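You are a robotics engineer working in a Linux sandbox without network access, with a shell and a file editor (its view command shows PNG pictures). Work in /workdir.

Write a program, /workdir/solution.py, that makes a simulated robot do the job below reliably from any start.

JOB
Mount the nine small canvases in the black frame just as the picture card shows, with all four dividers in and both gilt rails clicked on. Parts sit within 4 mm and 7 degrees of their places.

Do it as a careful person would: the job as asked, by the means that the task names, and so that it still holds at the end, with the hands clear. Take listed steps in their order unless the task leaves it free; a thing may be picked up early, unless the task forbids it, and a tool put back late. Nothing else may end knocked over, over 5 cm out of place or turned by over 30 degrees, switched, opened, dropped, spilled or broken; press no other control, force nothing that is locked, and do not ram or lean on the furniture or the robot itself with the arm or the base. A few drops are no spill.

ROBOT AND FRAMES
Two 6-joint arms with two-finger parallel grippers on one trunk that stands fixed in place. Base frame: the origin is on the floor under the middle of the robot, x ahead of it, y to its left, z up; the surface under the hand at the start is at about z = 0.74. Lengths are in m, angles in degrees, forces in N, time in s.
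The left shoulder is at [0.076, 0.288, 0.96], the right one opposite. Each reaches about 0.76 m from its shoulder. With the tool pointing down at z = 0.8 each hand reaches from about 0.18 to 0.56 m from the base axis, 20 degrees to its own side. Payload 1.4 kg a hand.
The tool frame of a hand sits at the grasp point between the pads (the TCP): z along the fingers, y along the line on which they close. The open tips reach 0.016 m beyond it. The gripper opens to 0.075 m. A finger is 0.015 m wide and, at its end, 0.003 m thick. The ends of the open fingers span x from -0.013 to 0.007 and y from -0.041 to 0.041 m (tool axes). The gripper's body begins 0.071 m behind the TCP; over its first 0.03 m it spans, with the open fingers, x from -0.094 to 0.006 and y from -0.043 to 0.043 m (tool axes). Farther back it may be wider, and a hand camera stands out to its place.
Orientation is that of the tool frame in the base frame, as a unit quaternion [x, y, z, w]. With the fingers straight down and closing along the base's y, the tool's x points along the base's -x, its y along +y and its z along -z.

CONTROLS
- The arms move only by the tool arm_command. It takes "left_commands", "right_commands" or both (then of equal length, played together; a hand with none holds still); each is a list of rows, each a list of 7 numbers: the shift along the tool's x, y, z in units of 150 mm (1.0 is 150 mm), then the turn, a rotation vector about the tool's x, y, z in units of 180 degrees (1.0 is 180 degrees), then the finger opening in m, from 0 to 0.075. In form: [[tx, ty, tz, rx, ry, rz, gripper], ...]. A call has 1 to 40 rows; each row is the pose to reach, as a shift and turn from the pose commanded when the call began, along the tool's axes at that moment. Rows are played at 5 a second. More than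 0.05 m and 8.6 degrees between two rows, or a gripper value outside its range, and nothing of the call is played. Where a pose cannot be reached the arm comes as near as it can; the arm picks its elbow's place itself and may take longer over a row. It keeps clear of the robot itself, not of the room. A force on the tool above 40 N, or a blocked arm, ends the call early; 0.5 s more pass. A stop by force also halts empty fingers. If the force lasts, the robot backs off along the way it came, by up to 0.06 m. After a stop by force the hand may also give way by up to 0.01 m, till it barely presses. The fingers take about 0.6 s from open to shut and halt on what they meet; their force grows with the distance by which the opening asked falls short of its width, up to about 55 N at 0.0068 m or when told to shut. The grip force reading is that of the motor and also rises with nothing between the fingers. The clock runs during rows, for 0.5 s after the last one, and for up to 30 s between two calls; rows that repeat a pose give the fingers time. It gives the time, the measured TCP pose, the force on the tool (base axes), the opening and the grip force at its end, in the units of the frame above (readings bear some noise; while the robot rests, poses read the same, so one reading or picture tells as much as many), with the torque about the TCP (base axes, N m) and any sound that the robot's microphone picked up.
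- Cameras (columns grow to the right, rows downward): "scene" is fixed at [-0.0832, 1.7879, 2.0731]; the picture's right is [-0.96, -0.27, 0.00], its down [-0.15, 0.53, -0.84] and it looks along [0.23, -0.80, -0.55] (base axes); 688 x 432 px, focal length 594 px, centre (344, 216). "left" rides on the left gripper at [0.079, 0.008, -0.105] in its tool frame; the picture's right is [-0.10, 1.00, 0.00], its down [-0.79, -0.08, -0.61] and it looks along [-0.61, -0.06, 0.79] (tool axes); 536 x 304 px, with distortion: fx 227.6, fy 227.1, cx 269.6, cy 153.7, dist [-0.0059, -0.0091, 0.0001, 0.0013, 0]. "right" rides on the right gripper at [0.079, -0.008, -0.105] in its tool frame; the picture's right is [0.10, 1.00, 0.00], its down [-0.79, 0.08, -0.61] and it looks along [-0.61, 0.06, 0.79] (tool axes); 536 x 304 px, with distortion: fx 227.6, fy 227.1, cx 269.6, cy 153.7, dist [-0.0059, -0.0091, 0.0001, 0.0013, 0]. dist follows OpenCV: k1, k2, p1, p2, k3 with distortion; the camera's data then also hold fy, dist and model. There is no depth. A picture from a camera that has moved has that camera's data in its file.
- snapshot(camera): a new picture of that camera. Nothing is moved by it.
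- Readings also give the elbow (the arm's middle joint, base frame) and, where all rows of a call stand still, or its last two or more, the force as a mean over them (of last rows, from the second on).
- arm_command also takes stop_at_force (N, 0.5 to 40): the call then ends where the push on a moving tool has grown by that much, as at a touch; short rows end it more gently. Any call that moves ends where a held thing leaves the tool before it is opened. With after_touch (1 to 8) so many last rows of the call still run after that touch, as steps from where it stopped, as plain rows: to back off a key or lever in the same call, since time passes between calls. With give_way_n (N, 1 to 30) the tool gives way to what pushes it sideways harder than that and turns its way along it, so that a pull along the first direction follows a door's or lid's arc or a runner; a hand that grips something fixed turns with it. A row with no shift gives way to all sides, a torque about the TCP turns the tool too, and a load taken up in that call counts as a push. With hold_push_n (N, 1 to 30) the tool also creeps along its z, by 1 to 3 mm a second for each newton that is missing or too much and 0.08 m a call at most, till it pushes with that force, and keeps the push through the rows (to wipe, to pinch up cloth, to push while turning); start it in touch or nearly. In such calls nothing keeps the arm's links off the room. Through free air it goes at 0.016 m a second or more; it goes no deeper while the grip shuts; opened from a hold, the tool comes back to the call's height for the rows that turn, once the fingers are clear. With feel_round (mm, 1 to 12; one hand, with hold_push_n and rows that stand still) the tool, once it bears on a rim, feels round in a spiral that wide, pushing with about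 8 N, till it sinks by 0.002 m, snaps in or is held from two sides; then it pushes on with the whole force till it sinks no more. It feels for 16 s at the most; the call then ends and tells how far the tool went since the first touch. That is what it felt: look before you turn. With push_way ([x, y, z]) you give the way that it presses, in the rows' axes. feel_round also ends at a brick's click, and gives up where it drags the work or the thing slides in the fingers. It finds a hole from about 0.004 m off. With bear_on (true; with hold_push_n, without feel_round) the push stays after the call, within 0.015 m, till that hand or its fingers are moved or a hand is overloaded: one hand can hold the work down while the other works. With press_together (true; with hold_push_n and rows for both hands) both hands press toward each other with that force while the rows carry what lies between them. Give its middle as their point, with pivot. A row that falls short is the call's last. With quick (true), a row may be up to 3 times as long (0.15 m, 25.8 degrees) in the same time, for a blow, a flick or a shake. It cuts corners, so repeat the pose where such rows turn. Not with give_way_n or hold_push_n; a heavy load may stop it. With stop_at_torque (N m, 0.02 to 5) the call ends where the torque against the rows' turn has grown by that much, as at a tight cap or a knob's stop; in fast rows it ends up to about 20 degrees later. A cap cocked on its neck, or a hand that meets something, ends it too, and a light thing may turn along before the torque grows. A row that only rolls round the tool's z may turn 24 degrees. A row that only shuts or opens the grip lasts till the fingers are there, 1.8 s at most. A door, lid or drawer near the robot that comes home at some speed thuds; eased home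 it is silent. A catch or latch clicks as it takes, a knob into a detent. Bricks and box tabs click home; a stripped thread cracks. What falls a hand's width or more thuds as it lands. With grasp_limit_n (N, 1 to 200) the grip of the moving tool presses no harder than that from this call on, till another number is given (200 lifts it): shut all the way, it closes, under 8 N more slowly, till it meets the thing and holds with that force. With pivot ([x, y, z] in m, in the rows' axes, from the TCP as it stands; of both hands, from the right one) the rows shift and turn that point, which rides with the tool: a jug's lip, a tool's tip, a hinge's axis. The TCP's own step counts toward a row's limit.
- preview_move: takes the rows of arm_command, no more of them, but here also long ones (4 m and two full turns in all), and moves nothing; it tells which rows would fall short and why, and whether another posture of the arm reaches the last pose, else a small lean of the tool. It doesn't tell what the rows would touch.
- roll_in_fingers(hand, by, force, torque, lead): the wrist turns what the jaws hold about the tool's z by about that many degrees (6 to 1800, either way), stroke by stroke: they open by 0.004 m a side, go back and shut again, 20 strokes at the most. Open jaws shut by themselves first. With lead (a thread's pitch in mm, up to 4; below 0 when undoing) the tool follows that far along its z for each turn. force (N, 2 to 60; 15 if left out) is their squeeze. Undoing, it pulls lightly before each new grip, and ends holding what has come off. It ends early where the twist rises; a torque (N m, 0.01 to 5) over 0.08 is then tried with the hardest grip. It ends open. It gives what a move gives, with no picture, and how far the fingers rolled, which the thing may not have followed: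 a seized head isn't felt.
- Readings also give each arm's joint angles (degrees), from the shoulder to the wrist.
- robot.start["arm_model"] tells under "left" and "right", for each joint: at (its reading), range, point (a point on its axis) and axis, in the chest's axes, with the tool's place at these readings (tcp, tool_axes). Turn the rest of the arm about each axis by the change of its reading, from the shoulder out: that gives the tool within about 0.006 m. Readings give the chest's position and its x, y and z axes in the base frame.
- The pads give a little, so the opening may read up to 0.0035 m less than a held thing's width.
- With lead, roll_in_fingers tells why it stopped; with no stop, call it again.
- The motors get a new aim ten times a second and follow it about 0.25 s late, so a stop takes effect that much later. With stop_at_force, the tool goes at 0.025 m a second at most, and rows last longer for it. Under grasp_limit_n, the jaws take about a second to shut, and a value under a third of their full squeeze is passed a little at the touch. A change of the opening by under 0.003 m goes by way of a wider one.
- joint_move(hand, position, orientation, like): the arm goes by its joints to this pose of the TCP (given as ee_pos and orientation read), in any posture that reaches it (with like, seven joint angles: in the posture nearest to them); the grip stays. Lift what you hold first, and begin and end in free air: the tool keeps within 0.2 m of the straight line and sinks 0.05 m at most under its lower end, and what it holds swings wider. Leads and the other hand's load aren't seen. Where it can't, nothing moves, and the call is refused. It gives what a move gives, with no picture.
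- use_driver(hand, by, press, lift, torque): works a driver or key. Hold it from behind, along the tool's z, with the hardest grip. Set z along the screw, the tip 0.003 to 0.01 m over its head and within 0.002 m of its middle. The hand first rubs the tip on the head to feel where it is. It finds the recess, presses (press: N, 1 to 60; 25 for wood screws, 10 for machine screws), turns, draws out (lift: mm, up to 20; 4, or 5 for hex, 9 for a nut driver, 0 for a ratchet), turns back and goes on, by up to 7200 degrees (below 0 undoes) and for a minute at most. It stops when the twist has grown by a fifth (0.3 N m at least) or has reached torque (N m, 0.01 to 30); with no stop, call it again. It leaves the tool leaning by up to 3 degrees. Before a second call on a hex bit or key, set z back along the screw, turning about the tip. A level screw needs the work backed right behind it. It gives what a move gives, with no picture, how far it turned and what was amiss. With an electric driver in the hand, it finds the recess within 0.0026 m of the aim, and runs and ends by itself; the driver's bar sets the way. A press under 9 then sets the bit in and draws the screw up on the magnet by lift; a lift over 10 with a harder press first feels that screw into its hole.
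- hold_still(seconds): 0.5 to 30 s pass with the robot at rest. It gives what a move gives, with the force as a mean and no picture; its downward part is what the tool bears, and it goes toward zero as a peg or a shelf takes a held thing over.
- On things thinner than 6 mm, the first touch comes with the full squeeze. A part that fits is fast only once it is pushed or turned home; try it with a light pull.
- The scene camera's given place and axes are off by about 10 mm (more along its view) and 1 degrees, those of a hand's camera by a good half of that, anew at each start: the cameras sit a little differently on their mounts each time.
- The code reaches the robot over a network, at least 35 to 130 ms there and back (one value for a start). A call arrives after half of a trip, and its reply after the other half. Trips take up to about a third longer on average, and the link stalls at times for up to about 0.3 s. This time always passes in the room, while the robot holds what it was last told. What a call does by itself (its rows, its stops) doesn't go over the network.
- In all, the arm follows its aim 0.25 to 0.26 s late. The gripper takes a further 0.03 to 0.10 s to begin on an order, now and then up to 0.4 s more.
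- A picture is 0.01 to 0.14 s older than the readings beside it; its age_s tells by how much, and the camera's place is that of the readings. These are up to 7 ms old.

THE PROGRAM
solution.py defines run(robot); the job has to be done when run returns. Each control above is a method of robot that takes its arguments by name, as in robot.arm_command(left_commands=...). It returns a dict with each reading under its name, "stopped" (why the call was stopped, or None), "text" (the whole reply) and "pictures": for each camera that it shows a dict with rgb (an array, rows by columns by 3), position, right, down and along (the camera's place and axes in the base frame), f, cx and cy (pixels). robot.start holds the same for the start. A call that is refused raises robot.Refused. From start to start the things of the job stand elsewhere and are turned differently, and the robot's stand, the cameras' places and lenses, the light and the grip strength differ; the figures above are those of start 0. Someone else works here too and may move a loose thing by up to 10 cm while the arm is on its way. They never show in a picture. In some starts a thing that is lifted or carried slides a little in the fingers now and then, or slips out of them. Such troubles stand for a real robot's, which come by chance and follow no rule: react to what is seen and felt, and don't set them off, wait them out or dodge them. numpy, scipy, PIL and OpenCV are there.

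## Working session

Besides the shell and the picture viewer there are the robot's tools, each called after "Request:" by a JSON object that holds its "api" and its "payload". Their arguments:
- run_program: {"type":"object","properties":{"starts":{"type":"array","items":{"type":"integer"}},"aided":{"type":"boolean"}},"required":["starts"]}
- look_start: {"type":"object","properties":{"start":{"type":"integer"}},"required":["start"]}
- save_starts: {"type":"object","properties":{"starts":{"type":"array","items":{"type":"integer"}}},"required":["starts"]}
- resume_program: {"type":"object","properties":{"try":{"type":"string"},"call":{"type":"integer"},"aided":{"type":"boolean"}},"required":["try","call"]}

Start 0 reads:
time_s: 0.0
left_ee_pos: [0.324, 0.085, 0.9553]
left_orientation: [0.0, 1.0, 0.003, 0.001]
left_contact_force: [0.2, 0.1, -0.1]
left_torque: [-0.04, -0.03, 0.01]
left_finger_gap: 0.075
left_grip_force: 0.0
left_joint angles: [35.0, 23.2, 0.0, 82.2, 74.8, 90.3, 35.0]
left_elbow: [0.1621, 0.2291, 1.203]
right_ee_pos: [0.2886, -0.5647, 0.9558]
right_orientation: [0.002, 1.0, -0.006, 0.002]
right_contact_force: [-0.2, 0.3, -0.3]
right_torque: [0.01, 0.02, 0.02]
right_finger_gap: 0.075
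right_grip_force: 0.1
right_joint angles: [-44.0, 23.5, 0.0, 81.6, 74.3, 90.4, -43.9]
right_elbow: [0.15, -0.387, 1.202]
chest position: [-0.0, 0.0, 0.9601]
chest axes: [[1.0, -0.0002, 0.0], [0.0002, 1.0, 0.0], [0.0, 0.0, 1.0]]
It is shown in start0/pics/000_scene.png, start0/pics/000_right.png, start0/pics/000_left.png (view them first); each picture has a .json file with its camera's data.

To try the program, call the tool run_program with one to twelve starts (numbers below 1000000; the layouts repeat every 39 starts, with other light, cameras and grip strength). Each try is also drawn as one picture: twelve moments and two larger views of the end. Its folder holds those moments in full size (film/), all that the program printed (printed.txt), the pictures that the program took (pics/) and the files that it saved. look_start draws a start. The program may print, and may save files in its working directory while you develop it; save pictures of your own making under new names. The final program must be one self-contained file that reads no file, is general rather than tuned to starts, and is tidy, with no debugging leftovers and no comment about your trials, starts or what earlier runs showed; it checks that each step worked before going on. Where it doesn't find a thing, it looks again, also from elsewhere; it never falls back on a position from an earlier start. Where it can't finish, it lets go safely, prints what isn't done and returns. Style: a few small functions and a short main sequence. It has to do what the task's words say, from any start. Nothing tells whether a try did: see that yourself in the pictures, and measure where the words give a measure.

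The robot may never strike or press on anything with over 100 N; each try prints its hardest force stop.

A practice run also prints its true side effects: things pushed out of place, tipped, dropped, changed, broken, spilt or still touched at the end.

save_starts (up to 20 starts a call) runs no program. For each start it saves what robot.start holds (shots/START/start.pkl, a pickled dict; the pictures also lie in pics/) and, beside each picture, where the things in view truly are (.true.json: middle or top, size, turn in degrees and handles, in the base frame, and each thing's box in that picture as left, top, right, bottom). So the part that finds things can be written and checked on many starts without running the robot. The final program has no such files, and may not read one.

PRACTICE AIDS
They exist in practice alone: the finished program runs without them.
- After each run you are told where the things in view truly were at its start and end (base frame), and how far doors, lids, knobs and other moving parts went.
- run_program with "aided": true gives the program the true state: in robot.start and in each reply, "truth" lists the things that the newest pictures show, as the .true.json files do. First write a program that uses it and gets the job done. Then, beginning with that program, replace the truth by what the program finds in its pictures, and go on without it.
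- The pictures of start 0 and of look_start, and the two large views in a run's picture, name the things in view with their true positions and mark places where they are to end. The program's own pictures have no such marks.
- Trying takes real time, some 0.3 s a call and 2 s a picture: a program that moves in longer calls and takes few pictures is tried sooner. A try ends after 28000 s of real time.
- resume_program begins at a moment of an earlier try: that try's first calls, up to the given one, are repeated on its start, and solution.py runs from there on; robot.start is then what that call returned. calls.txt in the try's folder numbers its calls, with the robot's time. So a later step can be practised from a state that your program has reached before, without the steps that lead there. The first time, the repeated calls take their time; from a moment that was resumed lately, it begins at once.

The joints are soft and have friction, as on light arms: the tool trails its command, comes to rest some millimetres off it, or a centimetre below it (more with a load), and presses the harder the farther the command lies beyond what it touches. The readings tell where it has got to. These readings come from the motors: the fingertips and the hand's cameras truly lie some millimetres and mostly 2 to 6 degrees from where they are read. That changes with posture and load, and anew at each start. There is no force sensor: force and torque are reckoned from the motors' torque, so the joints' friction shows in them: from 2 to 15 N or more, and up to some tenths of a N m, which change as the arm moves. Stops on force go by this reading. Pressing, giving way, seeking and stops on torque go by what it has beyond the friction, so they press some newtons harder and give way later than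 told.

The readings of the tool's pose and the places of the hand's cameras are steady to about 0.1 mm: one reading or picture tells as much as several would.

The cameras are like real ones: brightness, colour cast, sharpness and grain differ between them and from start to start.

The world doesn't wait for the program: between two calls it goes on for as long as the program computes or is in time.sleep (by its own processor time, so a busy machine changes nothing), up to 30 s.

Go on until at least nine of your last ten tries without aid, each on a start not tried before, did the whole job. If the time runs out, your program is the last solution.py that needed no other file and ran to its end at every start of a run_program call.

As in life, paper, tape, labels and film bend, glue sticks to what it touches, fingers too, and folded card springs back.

```bash
cd /workdir; ls -laR . | head -50; cat start0/pics/*.json; nproc; free -g
```

```text
.:
total 16
drwxr-xr-x  4 agent agent 4096 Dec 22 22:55 .
drwxr-xr-x 22 root  root  4096 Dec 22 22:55 ..
drwxr-xr-x  2 agent agent 4096 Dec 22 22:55 pics
drwxr-xr-x  3 agent agent 4096 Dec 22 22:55 start0

./pics:
total 8
drwxr-xr-x 2 agent agent 4096 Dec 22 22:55 .
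drwxr-xr-x 4 agent agent 4096 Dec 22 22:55 ..

./start0:
total 12
drwxr-xr-x 3 agent agent 4096 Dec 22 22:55 .
drwxr-xr-x 4 agent agent 4096 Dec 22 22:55 ..
drwxr-xr-x 2 agent agent 4096 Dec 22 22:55 pics

./start0/pics:
total 896
drwxr-xr-x 2 agent agent   4096 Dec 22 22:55 .
drwxr-xr-x 3 agent agent   4096 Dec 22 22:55 ..
-rw-r--r-- 1 agent agent    274 Jan  1  1970 000_left.json
-rw-r--r-- 1 agent agent 228271 Jan  1  1970 000_left.png
-rw-r--r-- 1 agent agent    278 Jan  1  1970 000_right.json
-rw-r--r-- 1 agent agent 235209 Jan  1  1970 000_right.png
-rw-r--r-- 1 agent agent    198 Jan  1  1970 000_scene.json
-rw-r--r-- 1 agent agent 427136 Jan  1  1970 000_scene.png
{"position": [0.2446, 0.0922, 1.06], "right": [0.099, 0.9951, 0.0044], "down": [0.7861, -0.081, 0.6127], "along": [0.6101, -0.0573, -0.7902], "f": 227.6, "cx": 269.6, "cy": 153.7, "fy": 227.1, "dist": [-0.0059, -0.0091, 0.0001, 0.0013, 0], "model": "radial", "age_s": 0.053}{"position": [0.2087, -0.571, 1.0606], "right": [-0.0935, 0.9955, -0.0139], "down": [0.7849, 0.0823, 0.6141], "along": [0.6126, 0.0465, -0.7891], "f": 227.6, "cx": 269.6, "cy": 153.7, "fy": 227.1, "dist": [-0.0059, -0.0091, 0.0001, 0.0013, 0], "model": "radial", "age_s": 0.033}{"position": [-0.0832, 1.7879, 2.0731], "right": [-0.962, -0.2731, 0.0], "down": [-0.1499, 0.5278, -0.836], "along": [0.2283, -0.8042, -0.5487], "f": 593.5, "cx": 344.0, "cy": 216.0, "age_s": 0.036}2
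               total        used        free      shared  buff/cache   available
Mem:               3           0           3           0           0           3
Swap:              0           0           0
```

View /workdir/start0/pics/000_scene.png

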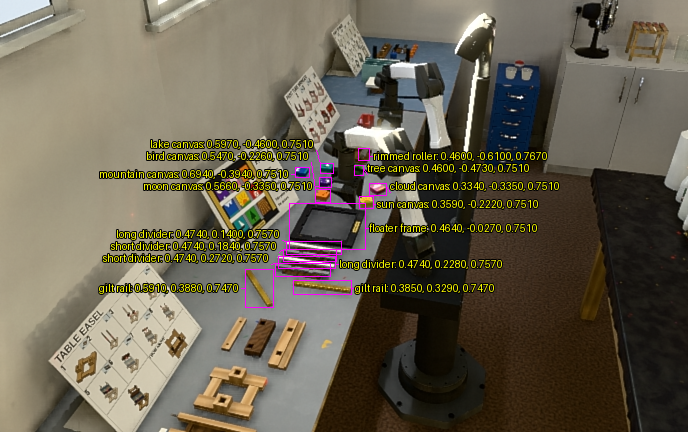

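View /workdir/start0/pics/000_right.png

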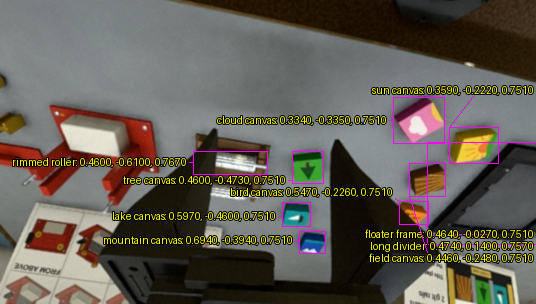

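View /workdir/start0/pics/000_left.png

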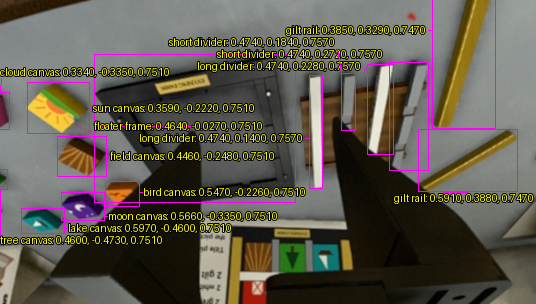

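Request:
{"api": "save_starts", "payload": {"starts": [0,1,2,3,4,5,6,7,8,9,10,11,12,13,14,15,16,17,18,19]}}

```text
shots/0: start.pkl, pics/000_scene.true.json, pics/000_right.true.json, pics/000_left.true.json
shots/1: start.pkl, pics/000_scene.true.json, pics/000_right.true.json, pics/000_left.true.json
shots/2: start.pkl, pics/000_scene.true.json, pics/000_right.true.json, pics/000_left.true.json
shots/3: start.pkl, pics/000_scene.true.json, pics/000_right.true.json, pics/000_left.true.json
shots/4: start.pkl, pics/000_scene.true.json, pics/000_right.true.json, pics/000_left.true.json
shots/5: start.pkl, pics/000_scene.true.json, pics/000_right.true.json, pics/000_left.true.json
shots/6: start.pkl, pics/000_scene.true.json, pics/000_right.true.json, pics/000_left.true.json
shots/7: start.pkl, pics/000_scene.true.json, pics/000_right.true.json, pics/000_left.true.json
shots/8: start.pkl, pics/000_scene.true.json, pics/000_right.true.json, pics/000_left.true.json
shots/9: start.pkl, pics/000_scene.true.json, pics/000_right.true.json, pics/000_left.true.json
shots/10: start.pkl, pics/000_scene.true.json, pics/000_right.true.json, pics/000_left.true.json
shots/11: start.pkl, pics/000_scene.true.json, pics/000_right.true.json, pics/000_left.true.json
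shots/12: start.pkl, pics/000_scene.true.json, pics/000_right.true.json, pics/000_left.true.json
shots/13: start.pkl, pics/000_scene.true.json, pics/000_right.true.json, pics/000_left.true.json
shots/14: start.pkl, pics/000_scene.true.json, pics/000_right.true.json, pics/000_left.true.json
shots/15: start.pkl, pics/000_scene.true.json, pics/000_right.true.json, pics/000_left.true.json
shots/16: start.pkl, pics/000_scene.true.json, pics/000_right.true.json, pics/000_left.true.json
shots/17: start.pkl, pics/000_scene.true.json, pics/000_right.true.json, pics/000_left.true.json
shots/18: start.pkl, pics/000_scene.true.json, pics/000_right.true.json, pics/000_left.true.json
shots/19: start.pkl, pics/000_scene.true.json, pics/000_right.true.json, pics/000_left.true.json
```

Request:
{"api": "look_start", "payload": {"start": 1}}

```text
time_s: 0.0
left_ee_pos: [0.2734, 0.0118, 0.9885]
left_orientation: [0.002, 1.0, 0.0, 0.003]
left_contact_force: [-0.2, 0.2, -0.4]
left_torque: [0.0, 0.01, 0.0]
left_finger_gap: 0.0751
left_grip_force: 0.1
left_joint angles: [48.3, 25.9, 0.0, 70.7, 83.2, 90.2, 48.2]
left_elbow: [0.1501, 0.199, 1.197]
right_ee_pos: [0.2953, -0.261, 0.9818]
right_orientation: [0.0, 1.0, 0.003, 0.0]
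right_contact_force: [0.7, 0.1, 0.4]
right_torque: [0.0, 0.01, 0.01]
right_finger_gap: 0.0751
right_grip_force: 0.2
right_joint angles: [7.7, 2.1, 0.0, 102.0, 75.8, 89.6, 7.7]
right_elbow: [0.09, -0.2959, 1.2241]
chest position: [0.0002, 0.0001, 0.9601]
chest axes: [[1.0, 0.0, 0.0], [0.0, 1.0, 0.0], [0.0, 0.0, 1.0]]
pictures: runs/002_start1/pics/000_scene.png, runs/002_start1/pics/000_right.png, runs/002_start1/pics/000_left.png
```

```bash
cd /workdir; cat shots/0/pics/000_scene.true.json; echo; cat shots/0/pics/000_left.true.json; echo; python3 -c "
import pickle
s=pickle.load(open('shots/0/start.pkl','rb'))
for k,v in s.items():
    if k=='pictures':
        for c,p in v.items(): print(c,{a:(b.shape if hasattr(b,'shape') else b) for a,b in p.items()})
    else: print(k,':',v)
"; python3 -V; pip list 2>/dev/null
```

```text
{"time_s": 0.0, "things": [{"name": "floater frame", "centre": [0.464, -0.027, 0.751], "size": [0.244, 0.244, 0.023], "yaw": -89.0, "tilt": 0, "foot_top_z": [0.74, 0.763], "box": [289, 203, 365, 249]}, {"name": "short divider", "centre": [0.474, 0.272, 0.757], "size": [0.014, 0.196, 0.01], "yaw": -90.0, "tilt": 0, "foot_top_z": [0.752, 0.762], "box": [275, 263, 330, 276]}, {"name": "long divider", "centre": [0.474, 0.228, 0.757], "size": [0.014, 0.208, 0.01], "yaw": -90.0, "tilt": 0, "foot_top_z": [0.752, 0.762], "box": [278, 256, 335, 268]}, {"name": "short divider", "centre": [0.474, 0.184, 0.757], "size": [0.014, 0.196, 0.01], "yaw": -90.0, "tilt": 0, "foot_top_z": [0.752, 0.762], "box": [283, 249, 336, 261]}, {"name": "long divider", "centre": [0.474, 0.14, 0.757], "size": [0.014, 0.208, 0.01], "yaw": -90.0, "tilt": 0, "foot_top_z": [0.752, 0.762], "box": [286, 241, 341, 254]}, {"name": "moon canvas", "centre": [0.566, -0.335, 0.751], "size":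 [0.05, 0.05, 0.022], "yaw": 4.0, "tilt": 0, "foot_top_z": [0.74, 0.762], "box": [319, 177, 331, 187]}, {"name": "cloud canvas", "centre": [0.334, -0.335, 0.751], "size": [0.05, 0.05, 0.022], "yaw": -126.0, "tilt": 0, "foot_top_z": [0.74, 0.762], "box": [369, 183, 386, 195]}, {"name": "bird canvas", "centre": [0.547, -0.226, 0.751], "size": [0.05, 0.05, 0.022], "yaw": 84.0, "tilt": 0, "foot_top_z": [0.74, 0.762], "box": [315, 189, 330, 202]}, {"name": "mountain canvas", "centre": [0.694, -0.394, 0.751], "size": [0.05, 0.05, 0.022], "yaw": -90.0, "tilt": 0, "foot_top_z": [0.74, 0.762], "box": [295, 167, 309, 177]}, {"name": "sun canvas", "centre": [0.359, -0.222, 0.751], "size": [0.05, 0.05, 0.022], "yaw": -156.0, "tilt": 0, "foot_top_z": [0.74, 0.762], "box": [359, 196, 373, 208]}, {"name": "lake canvas", "centre": [0.597, -0.46, 0.751], "size": [0.05, 0.05, 0.022], "yaw": -175.0, "tilt": 0, "foot_top_z": [0.74, 0.762], "box": [320, 163, 333, 173]}, {"name": "tree canvas", "centre": [0.46, -0.473, 0.751], "size": [0.05, 0.05, 0.022], "yaw": -71.0, "tilt": 0, "foot_top_z": [0.74, 0.762], "box": [354, 165, 363, 175]}, {"name": "field canvas", "centre": [0.446, -0.248, 0.751], "size": [0.05, 0.05, 0.022], "yaw": 35.0, "tilt": 0, "foot_top_z": [0.74, 0.762]}, {"name": "gilt rail", "centre": [0.385, 0.329, 0.747], "size": [0.018, 0.2, 0.014], "yaw": -87.0, "tilt": 0, "foot_top_z": [0.74, 0.754], "box": [293, 280, 351, 294]}, {"name": "gilt rail", "centre": [0.591, 0.388, 0.747], "size": [0.018, 0.2, 0.014], "yaw": -136.0, "tilt": 0, "foot_top_z": [0.74, 0.754], "box": [245, 269, 273, 307]}, {"name": "rimmed roller", "centre": [0.46, -0.61, 0.767], "size": [0.124, 0.031, 0.031], "yaw": -90.0, "tilt": 0, "foot_top_z": [0.752, 0.782], "box": [358, 148, 369, 160]}]}
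{"time_s": 0.0, "things": [{"name": "floater frame", "centre": [0.464, -0.027, 0.751], "size": [0.244, 0.244, 0.023], "yaw": -89.0, "tilt": 0, "foot_top_z": [0.74, 0.763], "box": [94, 54, 295, 202]}, {"name": "short divider", "centre": [0.474, 0.272, 0.757], "size": [0.014, 0.196, 0.01], "yaw": -90.0, "tilt": 0, "foot_top_z": [0.752, 0.762], "box": [389, 62, 428, 170]}, {"name": "long divider", "centre": [0.474, 0.228, 0.757], "size": [0.014, 0.208, 0.01], "yaw": -90.0, "tilt": 0, "foot_top_z": [0.752, 0.762], "box": [367, 64, 393, 154]}, {"name": "short divider", "centre": [0.474, 0.184, 0.757], "size": [0.014, 0.196, 0.01], "yaw": -90.0, "tilt": 0, "foot_top_z": [0.752, 0.762], "box": [341, 73, 355, 130]}, {"name": "long divider", "centre": [0.474, 0.14, 0.757], "size": [0.014, 0.208, 0.01], "yaw": -90.0, "tilt": 0, "foot_top_z": [0.752, 0.762], "box": [309, 75, 322, 188]}, {"name": "moon canvas", "centre": [0.566, -0.335, 0.751], "size": [0.05, 0.05, 0.022], "yaw": 4.0, "tilt": 0, "foot_top_z": [0.74, 0.762], "box": [61, 192, 104, 220]}, {"name": "cloud canvas", "centre": [0.334, -0.335, 0.751], "size": [0.05, 0.05, 0.022], "yaw": -126.0, "tilt": 0, "foot_top_z": [0.74, 0.762], "box": [-7, 92, 9, 129]}, {"name": "bird canvas", "centre": [0.547, -0.226, 0.751], "size": [0.05, 0.05, 0.022], "yaw": 84.0, "tilt": 0, "foot_top_z": [0.74, 0.762], "box": [105, 181, 139, 206]}, {"name": "mountain canvas", "centre": [0.694, -0.394, 0.751], "size": [0.05, 0.05, 0.022], "yaw": -90.0, "tilt": 0, "foot_top_z": [0.74, 0.762]}, {"name": "sun canvas", "centre": [0.359, -0.222, 0.751], "size": [0.05, 0.05, 0.022], "yaw": -156.0, "tilt": 0, "foot_top_z": [0.74, 0.762], "box": [27, 82, 89, 133]}, {"name": "lake canvas", "centre": [0.597, -0.46, 0.751], "size": [0.05, 0.05, 0.022], "yaw":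 -175.0, "tilt": 0, "foot_top_z": [0.74, 0.762], "box": [21, 208, 64, 233]}, {"name": "tree canvas", "centre": [0.46, -0.473, 0.751], "size": [0.05, 0.05, 0.022], "yaw": -71.0, "tilt": 0, "foot_top_z": [0.74, 0.762], "box": [-7, 169, 7, 189]}, {"name": "field canvas", "centre": [0.446, -0.248, 0.751], "size": [0.05, 0.05, 0.022], "yaw": 35.0, "tilt": 0, "foot_top_z": [0.74, 0.762], "box": [57, 136, 106, 176]}, {"name": "gilt rail", "centre": [0.385, 0.329, 0.747], "size": [0.018, 0.2, 0.014], "yaw": -87.0, "tilt": 0, "foot_top_z": [0.74, 0.754], "box": [432, -8, 495, 128]}, {"name": "gilt rail", "centre": [0.591, 0.388, 0.747], "size": [0.018, 0.2, 0.014], "yaw": -136.0, "tilt": 0, "foot_top_z": [0.74, 0.754], "box": [418, 129, 517, 191]}, {"name": "rimmed roller", "centre": [0.46, -0.61, 0.767], "size": [0.124, 0.031, 0.031], "yaw": -90.0, "tilt": 0, "foot_top_z": [0.752, 0.782]}]}
stopped : None
text : time_s: 0.0
left_ee_pos: [0.324, 0.085, 0.9553]
left_orientation: [0.0, 1.0, 0.003, 0.001]
left_contact_force: [0.2, 0.1, -0.1]
left_torque: [-0.04, -0.03, 0.01]
left_finger_gap: 0.075
left_grip_force: 0.0
left_joint angles: [35.0, 23.2, 0.0, 82.2, 74.8, 90.3, 35.0]
left_elbow: [0.1621, 0.2291, 1.203]
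right_ee_pos: [0.2886, -0.5647, 0.9558]
right_orientation: [0.002, 1.0, -0.006, 0.002]
right_contact_force: [-0.2, 0.3, -0.3]
right_torque: [0.01, 0.02, 0.02]
right_finger_gap: 0.075
right_grip_force: 0.1
right_joint angles: [-44.0, 23.5, 0.0, 81.6, 74.3, 90.4, -43.9]
right_elbow: [0.15, -0.387, 1.202]
chest position: [-0.0, 0.0, 0.9601]
chest axes: [[1.0, -0.0002, 0.0], [0.0002, 1.0, 0.0], [0.0, 0.0, 1.0]]
time_s : 0.0
left_ee_pos : [0.324, 0.085, 0.9553]
left_orientation : [0.0, 1.0, 0.003, 0.001]
left_contact_force : [0.2, 0.1, -0.1]
left_torque : [-0.04, -0.03, 0.01]
left_finger_gap : 0.075
left_grip_force : 0.0
left_joint angles : [35.0, 23.2, 0.0, 82.2, 74.8, 90.3, 35.0]
left_elbow : [0.1621, 0.2291, 1.203]
right_ee_pos : [0.2886, -0.5647, 0.9558]
right_orientation : [0.002, 1.0, -0.006, 0.002]
right_contact_force : [-0.2, 0.3, -0.3]
right_torque : [0.01, 0.02, 0.02]
right_finger_gap : 0.075
right_grip_force : 0.1
right_joint angles : [-44.0, 23.5, 0.0, 81.6, 74.3, 90.4, -43.9]
right_elbow : [0.15, -0.387, 1.202]
chest position : [-0.0, 0.0, 0.9601]
chest axes : [[1.0, -0.0002, 0.0], [0.0002, 1.0, 0.0], [0.0, 0.0, 1.0]]
scene {'position': (3,), 'right': (3,), 'down': (3,), 'along': (3,), 'f': 593.5, 'cx': 344.0, 'cy': 216.0, 'age_s': 0.036, 'rgb': (432, 688, 3)}
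right {'position': (3,), 'right': (3,), 'down': (3,), 'along': (3,), 'f': 227.6, 'cx': 269.6, 'cy': 153.7, 'fy': 227.1, 'dist': (5,), 'model': 'radial', 'age_s': 0.033, 'rgb': (304, 536, 3)}
left {'position': (3,), 'right': (3,), 'down': (3,), 'along': (3,), 'f': 227.6, 'cx': 269.6, 'cy': 153.7, 'fy': 227.1, 'dist': (5,), 'model': 'radial', 'age_s': 0.053, 'rgb': (304, 536, 3)}
arm_model : {'left': {'at': [35.05, 23.19, 0.0, 82.17, 74.78, 90.29, 35.04], 'range': [[-148.0, 173.0], [-88.0, 118.0], [0.0, 0.0], [2.0, 175.0], [-88.0, 88.0], [2.0, 178.0], [-118.0, 118.0]], 'point': [[0.06, 0.3, -0.0409], [0.0764, 0.2885, 0.0], [0.0764, 0.2885, 0.0], [0.1615, 0.2288, 0.2427], [0.3679, 0.084, 0.2356], [0.4001, 0.0614, 0.1615], [0.3678, 0.0843, 0.1263]], 'axis': [[0.0, 0.0, -1.0], [0.5742, 0.8187, 0.0], [0.0, 0.0, 0.0], [0.5742, 0.8187, 0.0], [0.5742, 0.8187, 0.0], [0.8187, -0.5742, -0.0024], [-0.0009, -0.0056, 1.0]], 'slides': [False, False, False, False, False, False, False], 'tcp': [0.3239, 0.0851, -0.0047], 'tool_axes': [[-1.0, 0.0001, -0.0009], [0.0001, 1.0, 0.0056], [0.0009, 0.0056, -1.0]]}, 'right': {'at': [-44.01, 23.51, 0.0, 81.58, 74.26, 90.35, -43.87], 'range': [[-148.0, 173.0], [-88.0, 118.0], [0.0, 0.0], [2.0, 175.0], [-88.0, 88.0], [2.0, 178.0], [-118.0, 118.0]], 'point': [[0.06, -0.3, -0.0409], [0.0744, -0.3139, 0.0], [0.0744, -0.3139, 0.0], [0.1501, -0.387, 0.2421], [0.3315, -0.5622, 0.2363], [0.3605, -0.5903, 0.1627], [0.3322, -0.5633, 0.127]], 'axis': [[0.0, 0.0, 1.0], [0.6947, 0.7193, 0.0], [0.0, 0.0, 0.0], [0.6947, 0.7193, 0.0], [0.6947, 0.7193, 0.0], [-0.7192, 0.6947, -0.0114], [0.004, -0.0124, -0.9999]], 'slides': [False, False, False, False, False, False, False], 'tcp': [0.2888, -0.5648, -0.0042], 'tool_axes': [[-1.0, 0.0024, -0.004], [0.0025, 0.9999, -0.0123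], [0.004, -0.0124, -0.9999]]}}
Python 3.13.15
```

View /workdir/runs/002_start1/pics/000_scene.png

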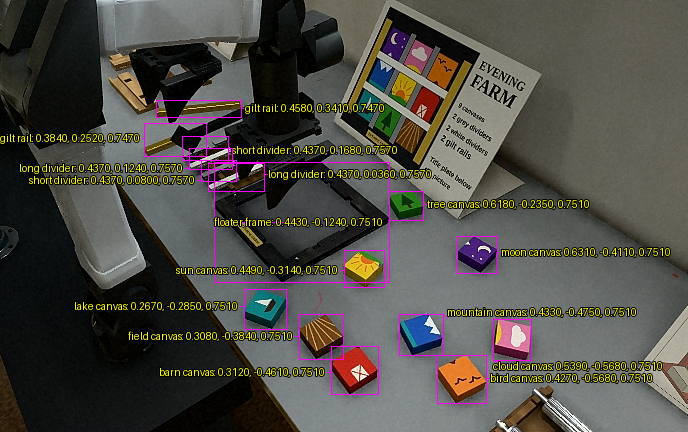

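View /workdir/runs/002_start1/pics/000_left.png

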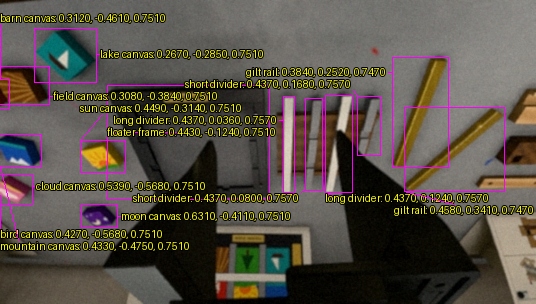

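```bash
cd /workdir; mkdir -p v; cat > lib_dev.py <<'E'
import pickle, json, numpy as np, cv2
def load(s): return pickle.load(open(f'/workdir/shots/{s}/start.pkl','rb'))
def truth(s): return json.load(open(f'/workdir/shots/{s}/pics/000_scene.true.json'))['things']
def save(n,rgb): cv2.imwrite(f'/workdir/v/{n}.png',rgb[...,::-1])
def up(a,k): return cv2.resize(a,None,fx=k,fy=k,interpolation=cv2.INTER_CUBIC)
def grid(ims,c):
    h=max(i.shape[0] for i in ims); w=max(i.shape[1] for i in ims)
    r=(len(ims)+c-1)//c
    o=np.zeros((r*h,c*w,3),np.uint8)
    for k,i in enumerate(ims): o[k//c*h:k//c*h+i.shape[0],k%c*w:k%c*w+i.shape[1]]=i
    return o
E
python3 -c "
from lib_dev import *
save('a',grid([load(s)['pictures']['scene']['rgb'] for s in range(0,9)],3))
save('b',up(load(1)['pictures']['scene']['rgb'],2.5))
for s in range(20):
    p=load(s)['pictures']['scene']; print(s,p['position'],p['f'],p['rgb'].shape, load(s)['pictures']['left']['rgb'].shape, load(s)['pictures']['left']['f'])
"
```

```text
0 [-0.0832  1.7879  2.0731] 593.5 (432, 688, 3) (304, 536, 3) 227.6
1 [ 0.0308 -0.8054  1.4691] 554.4 (432, 688, 3) (304, 536, 3) 227.6
2 [-0.0619 -0.8621  2.3055] 593.5 (432, 688, 3) (304, 536, 3) 227.6
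3 [-0.0908  1.143   1.9979] 593.5 (432, 688, 3) (304, 536, 3) 227.6
4 [-0.4618  0.9574  2.1162] 593.5 (432, 688, 3) (304, 536, 3) 227.6
5 [ 0.0998 -0.9324  1.068 ] 593.5 (432, 688, 3) (304, 536, 3) 227.6
6 [0.1578 0.7474 1.5907] 484.9 (432, 688, 3) (304, 536, 3) 227.6
7 [-0.0217  0.9102  1.0857] 593.5 (432, 688, 3) (304, 536, 3) 227.6
8 [0.0481 0.8463 1.3866] 483.8 (432, 688, 3) (304, 536, 3) 227.6
9 [ 0.2885 -0.6827  1.6744] 495.4 (432, 688, 3) (304, 536, 3) 227.6
10 [-0.1646  1.9347  2.027 ] 593.5 (432, 688, 3) (304, 536, 3) 227.6
11 [ 0.0268 -1.4261  1.8168] 593.5 (432, 688, 3) (304, 536, 3) 227.6
12 [ 0.0826 -1.2     1.6336] 593.5 (432, 688, 3) (304, 536, 3) 227.6
13 [-0.4815 -1.0231  2.0807] 593.5 (432, 688, 3) (304, 536, 3) 227.6
14 [0.2381 0.548  1.6431] 385.4 (432, 688, 3) (304, 536, 3) 227.6
15 [-0.1836  0.5492  1.9002] 593.5 (432, 688, 3) (304, 536, 3) 227.6
16 [-0.2468  0.7893  2.3188] 593.5 (432, 688, 3) (304, 536, 3) 227.6
17 [-0.1711 -1.1265  2.1511] 593.5 (432, 688, 3) (304, 536, 3) 227.6
18 [-0.3553  0.9396  2.1439] 593.5 (432, 688, 3) (304, 536, 3) 227.6
19 [-0.2918 -0.5346  1.84  ] 593.5 (432, 688, 3) (304, 536, 3) 227.6
```

View /workdir/v/a.png

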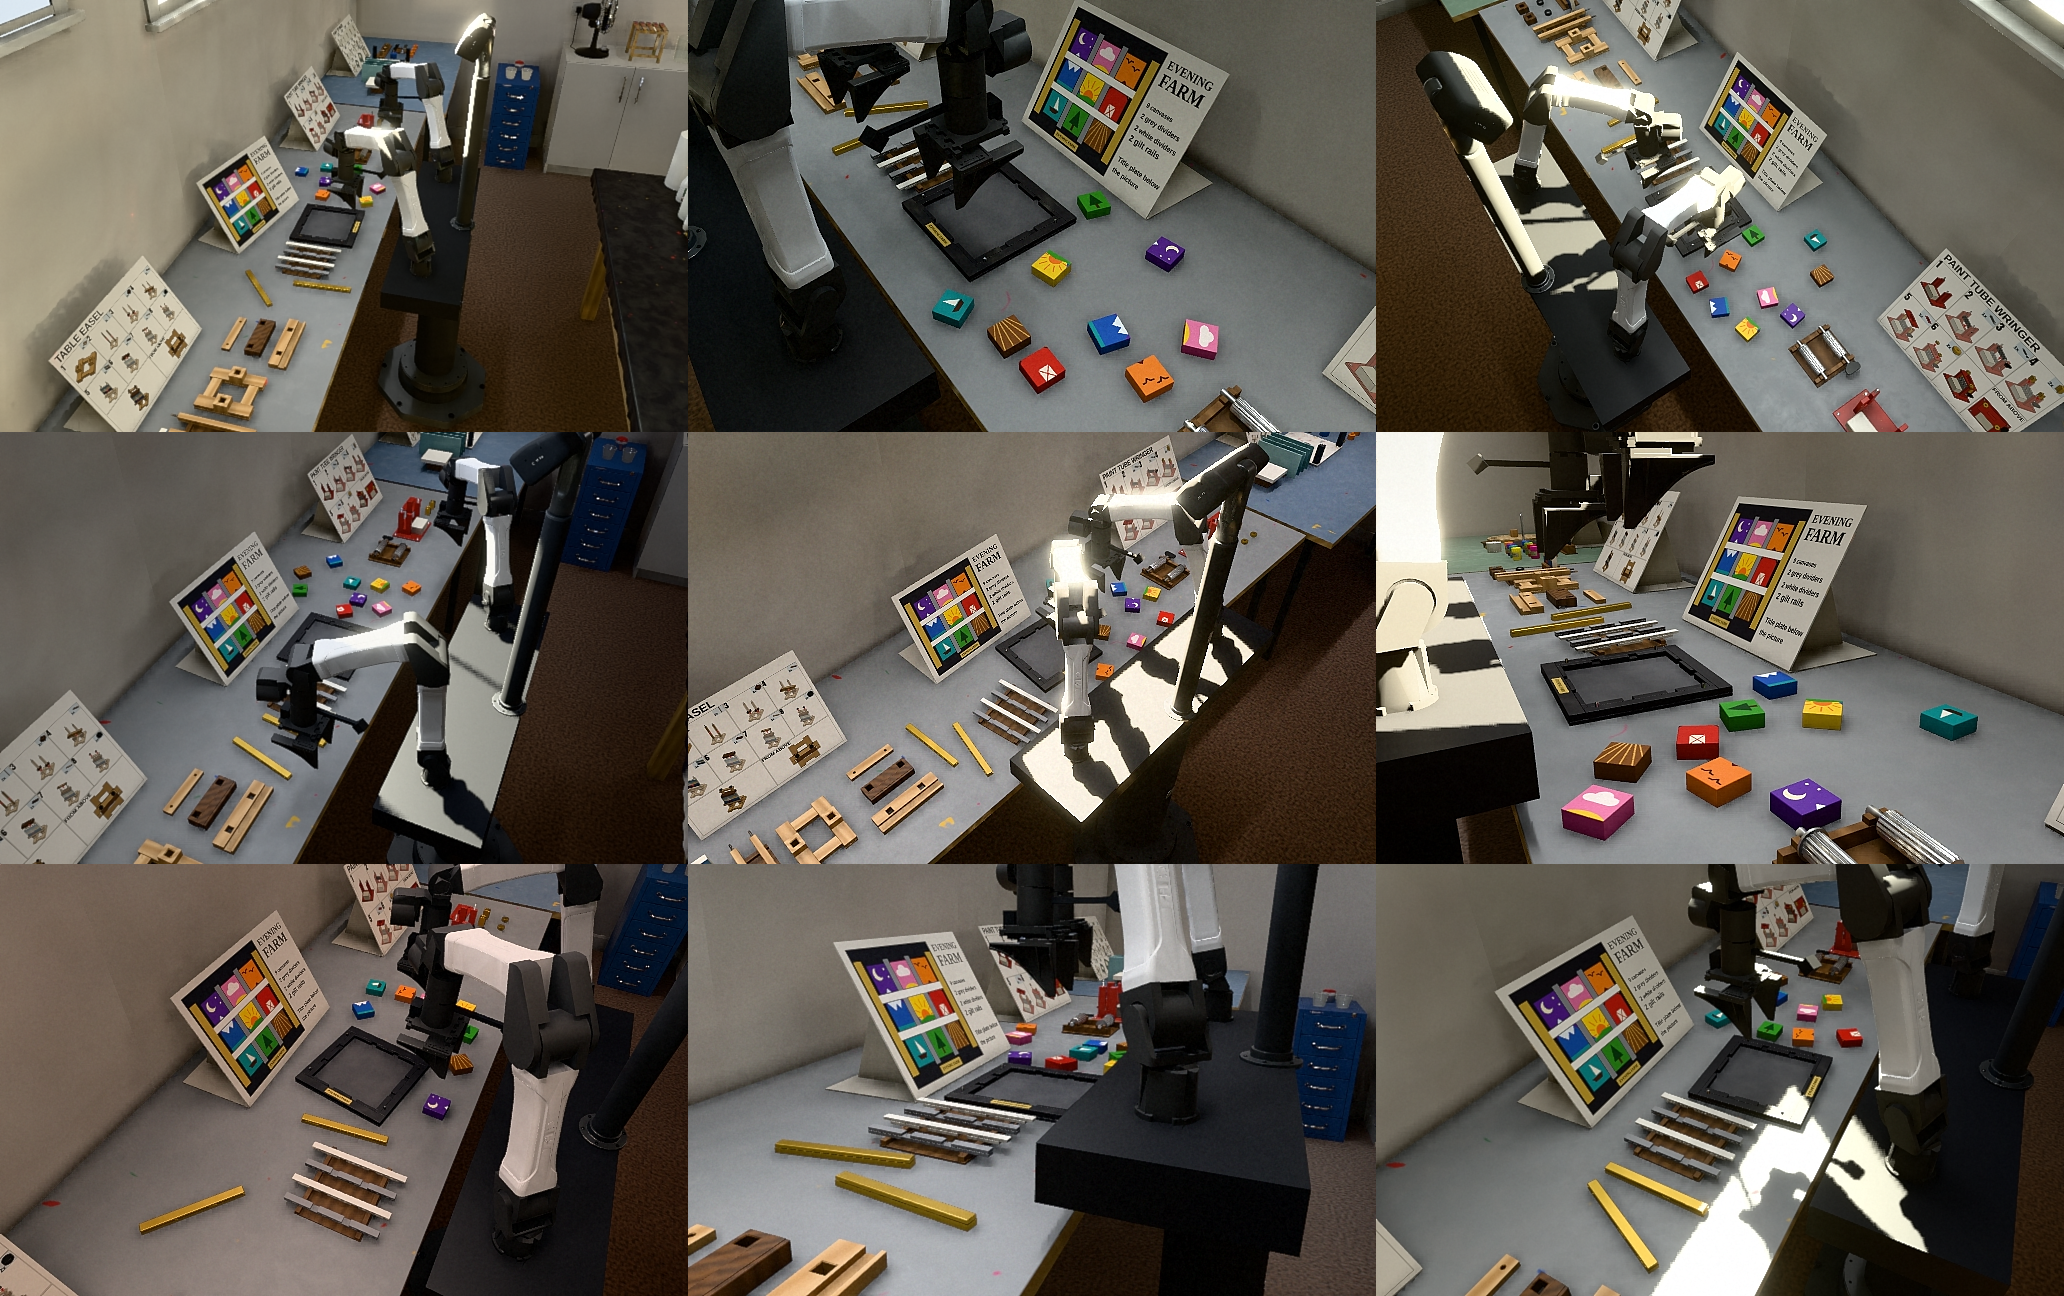

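View /workdir/v/b.png

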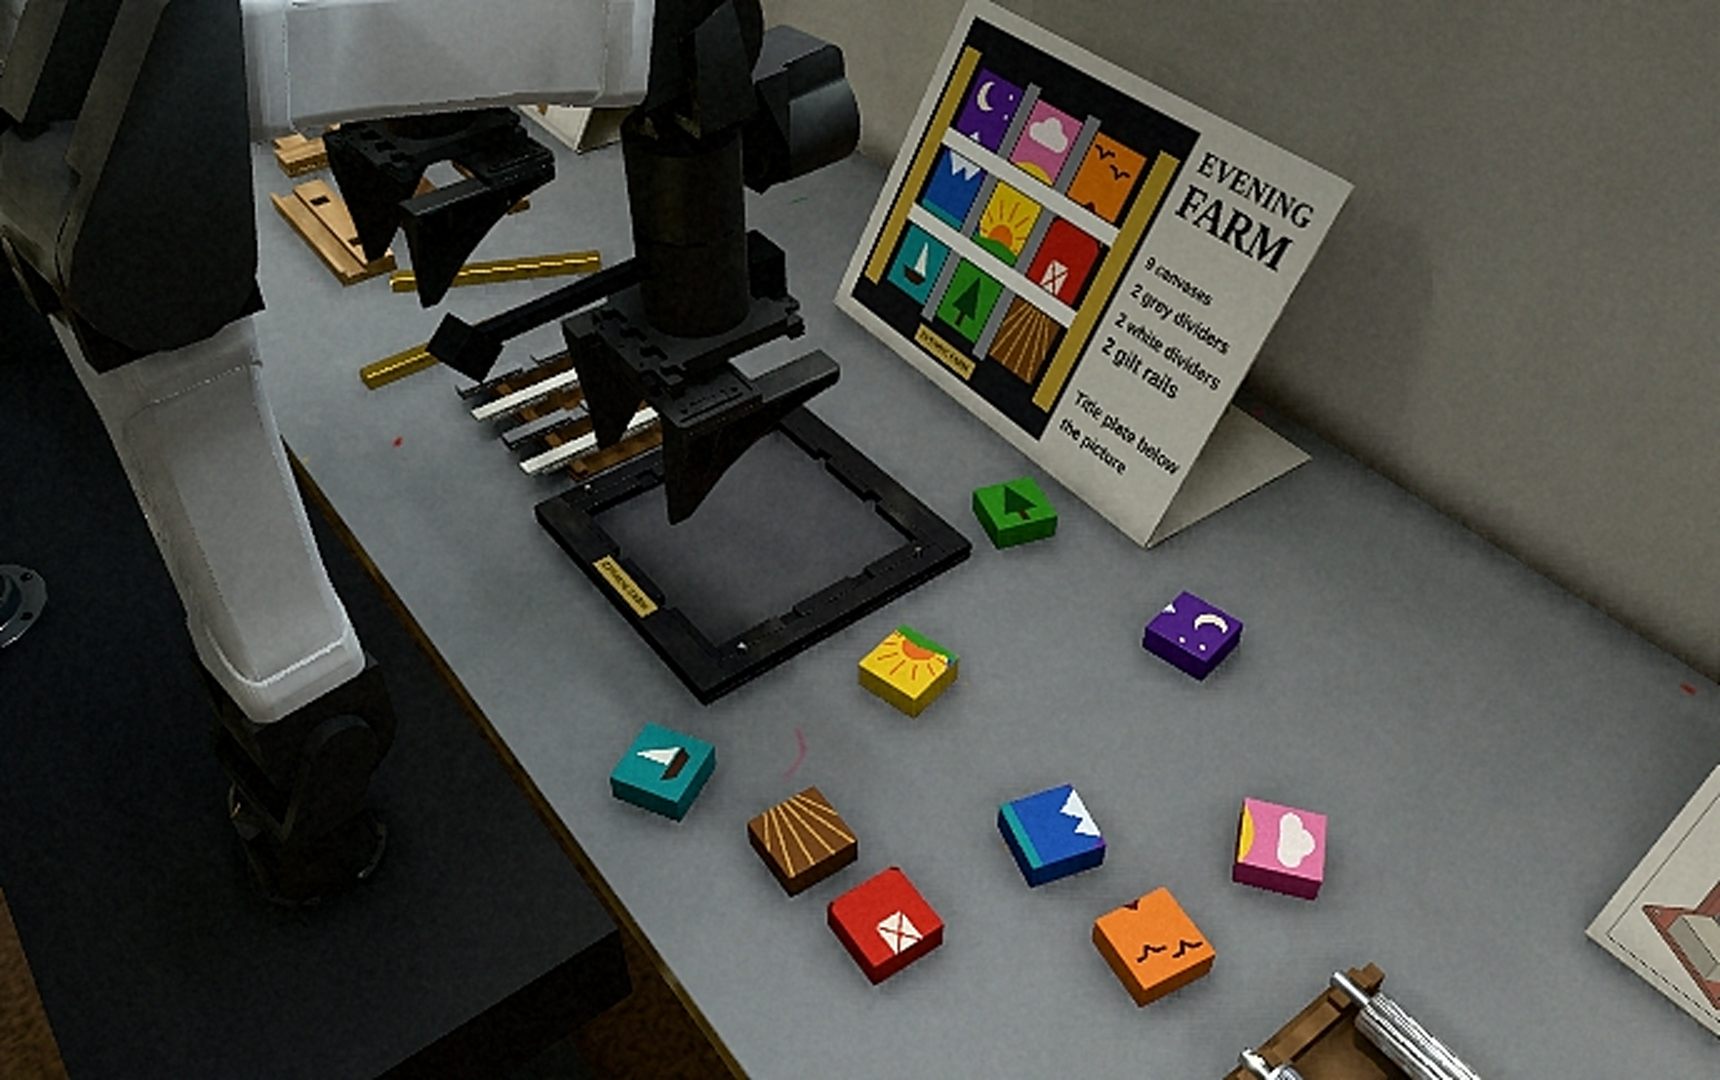

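Request:
{"api": "save_starts", "payload": {"starts": [20,21,22,23,24,25,26,27,28,29,30,31,32,33,34,35,36,37,38]}}

```text
shots/20: start.pkl, pics/000_scene.true.json, pics/000_right.true.json, pics/000_left.true.json
shots/21: start.pkl, pics/000_scene.true.json, pics/000_right.true.json, pics/000_left.true.json
shots/22: start.pkl, pics/000_scene.true.json, pics/000_right.true.json, pics/000_left.true.json
shots/23: start.pkl, pics/000_scene.true.json, pics/000_right.true.json, pics/000_left.true.json
shots/24: start.pkl, pics/000_scene.true.json, pics/000_right.true.json, pics/000_left.true.json
shots/25: start.pkl, pics/000_scene.true.json, pics/000_right.true.json, pics/000_left.true.json
shots/26: start.pkl, pics/000_scene.true.json, pics/000_right.true.json, pics/000_left.true.json
shots/27: start.pkl, pics/000_scene.true.json, pics/000_right.true.json, pics/000_left.true.json
shots/28: start.pkl, pics/000_scene.true.json, pics/000_right.true.json, pics/000_left.true.json
shots/29: start.pkl, pics/000_scene.true.json, pics/000_right.true.json, pics/000_left.true.json
shots/30: start.pkl, pics/000_scene.true.json, pics/000_right.true.json, pics/000_left.true.json
shots/31: start.pkl, pics/000_scene.true.json, pics/000_right.true.json, pics/000_left.true.json
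shots/32: start.pkl, pics/000_scene.true.json, pics/000_right.true.json, pics/000_left.true.json
shots/33: start.pkl, pics/000_scene.true.json, pics/000_right.true.json, pics/000_left.true.json
shots/34: start.pkl, pics/000_scene.true.json, pics/000_right.true.json, pics/000_left.true.json
shots/35: start.pkl, pics/000_scene.true.json, pics/000_right.true.json, pics/000_left.true.json
shots/36: start.pkl, pics/000_scene.true.json, pics/000_right.true.json, pics/000_left.true.json
shots/37: start.pkl, pics/000_scene.true.json, pics/000_right.true.json, pics/000_left.true.json
shots/38: start.pkl, pics/000_scene.true.json, pics/000_right.true.json, pics/000_left.true.json
```

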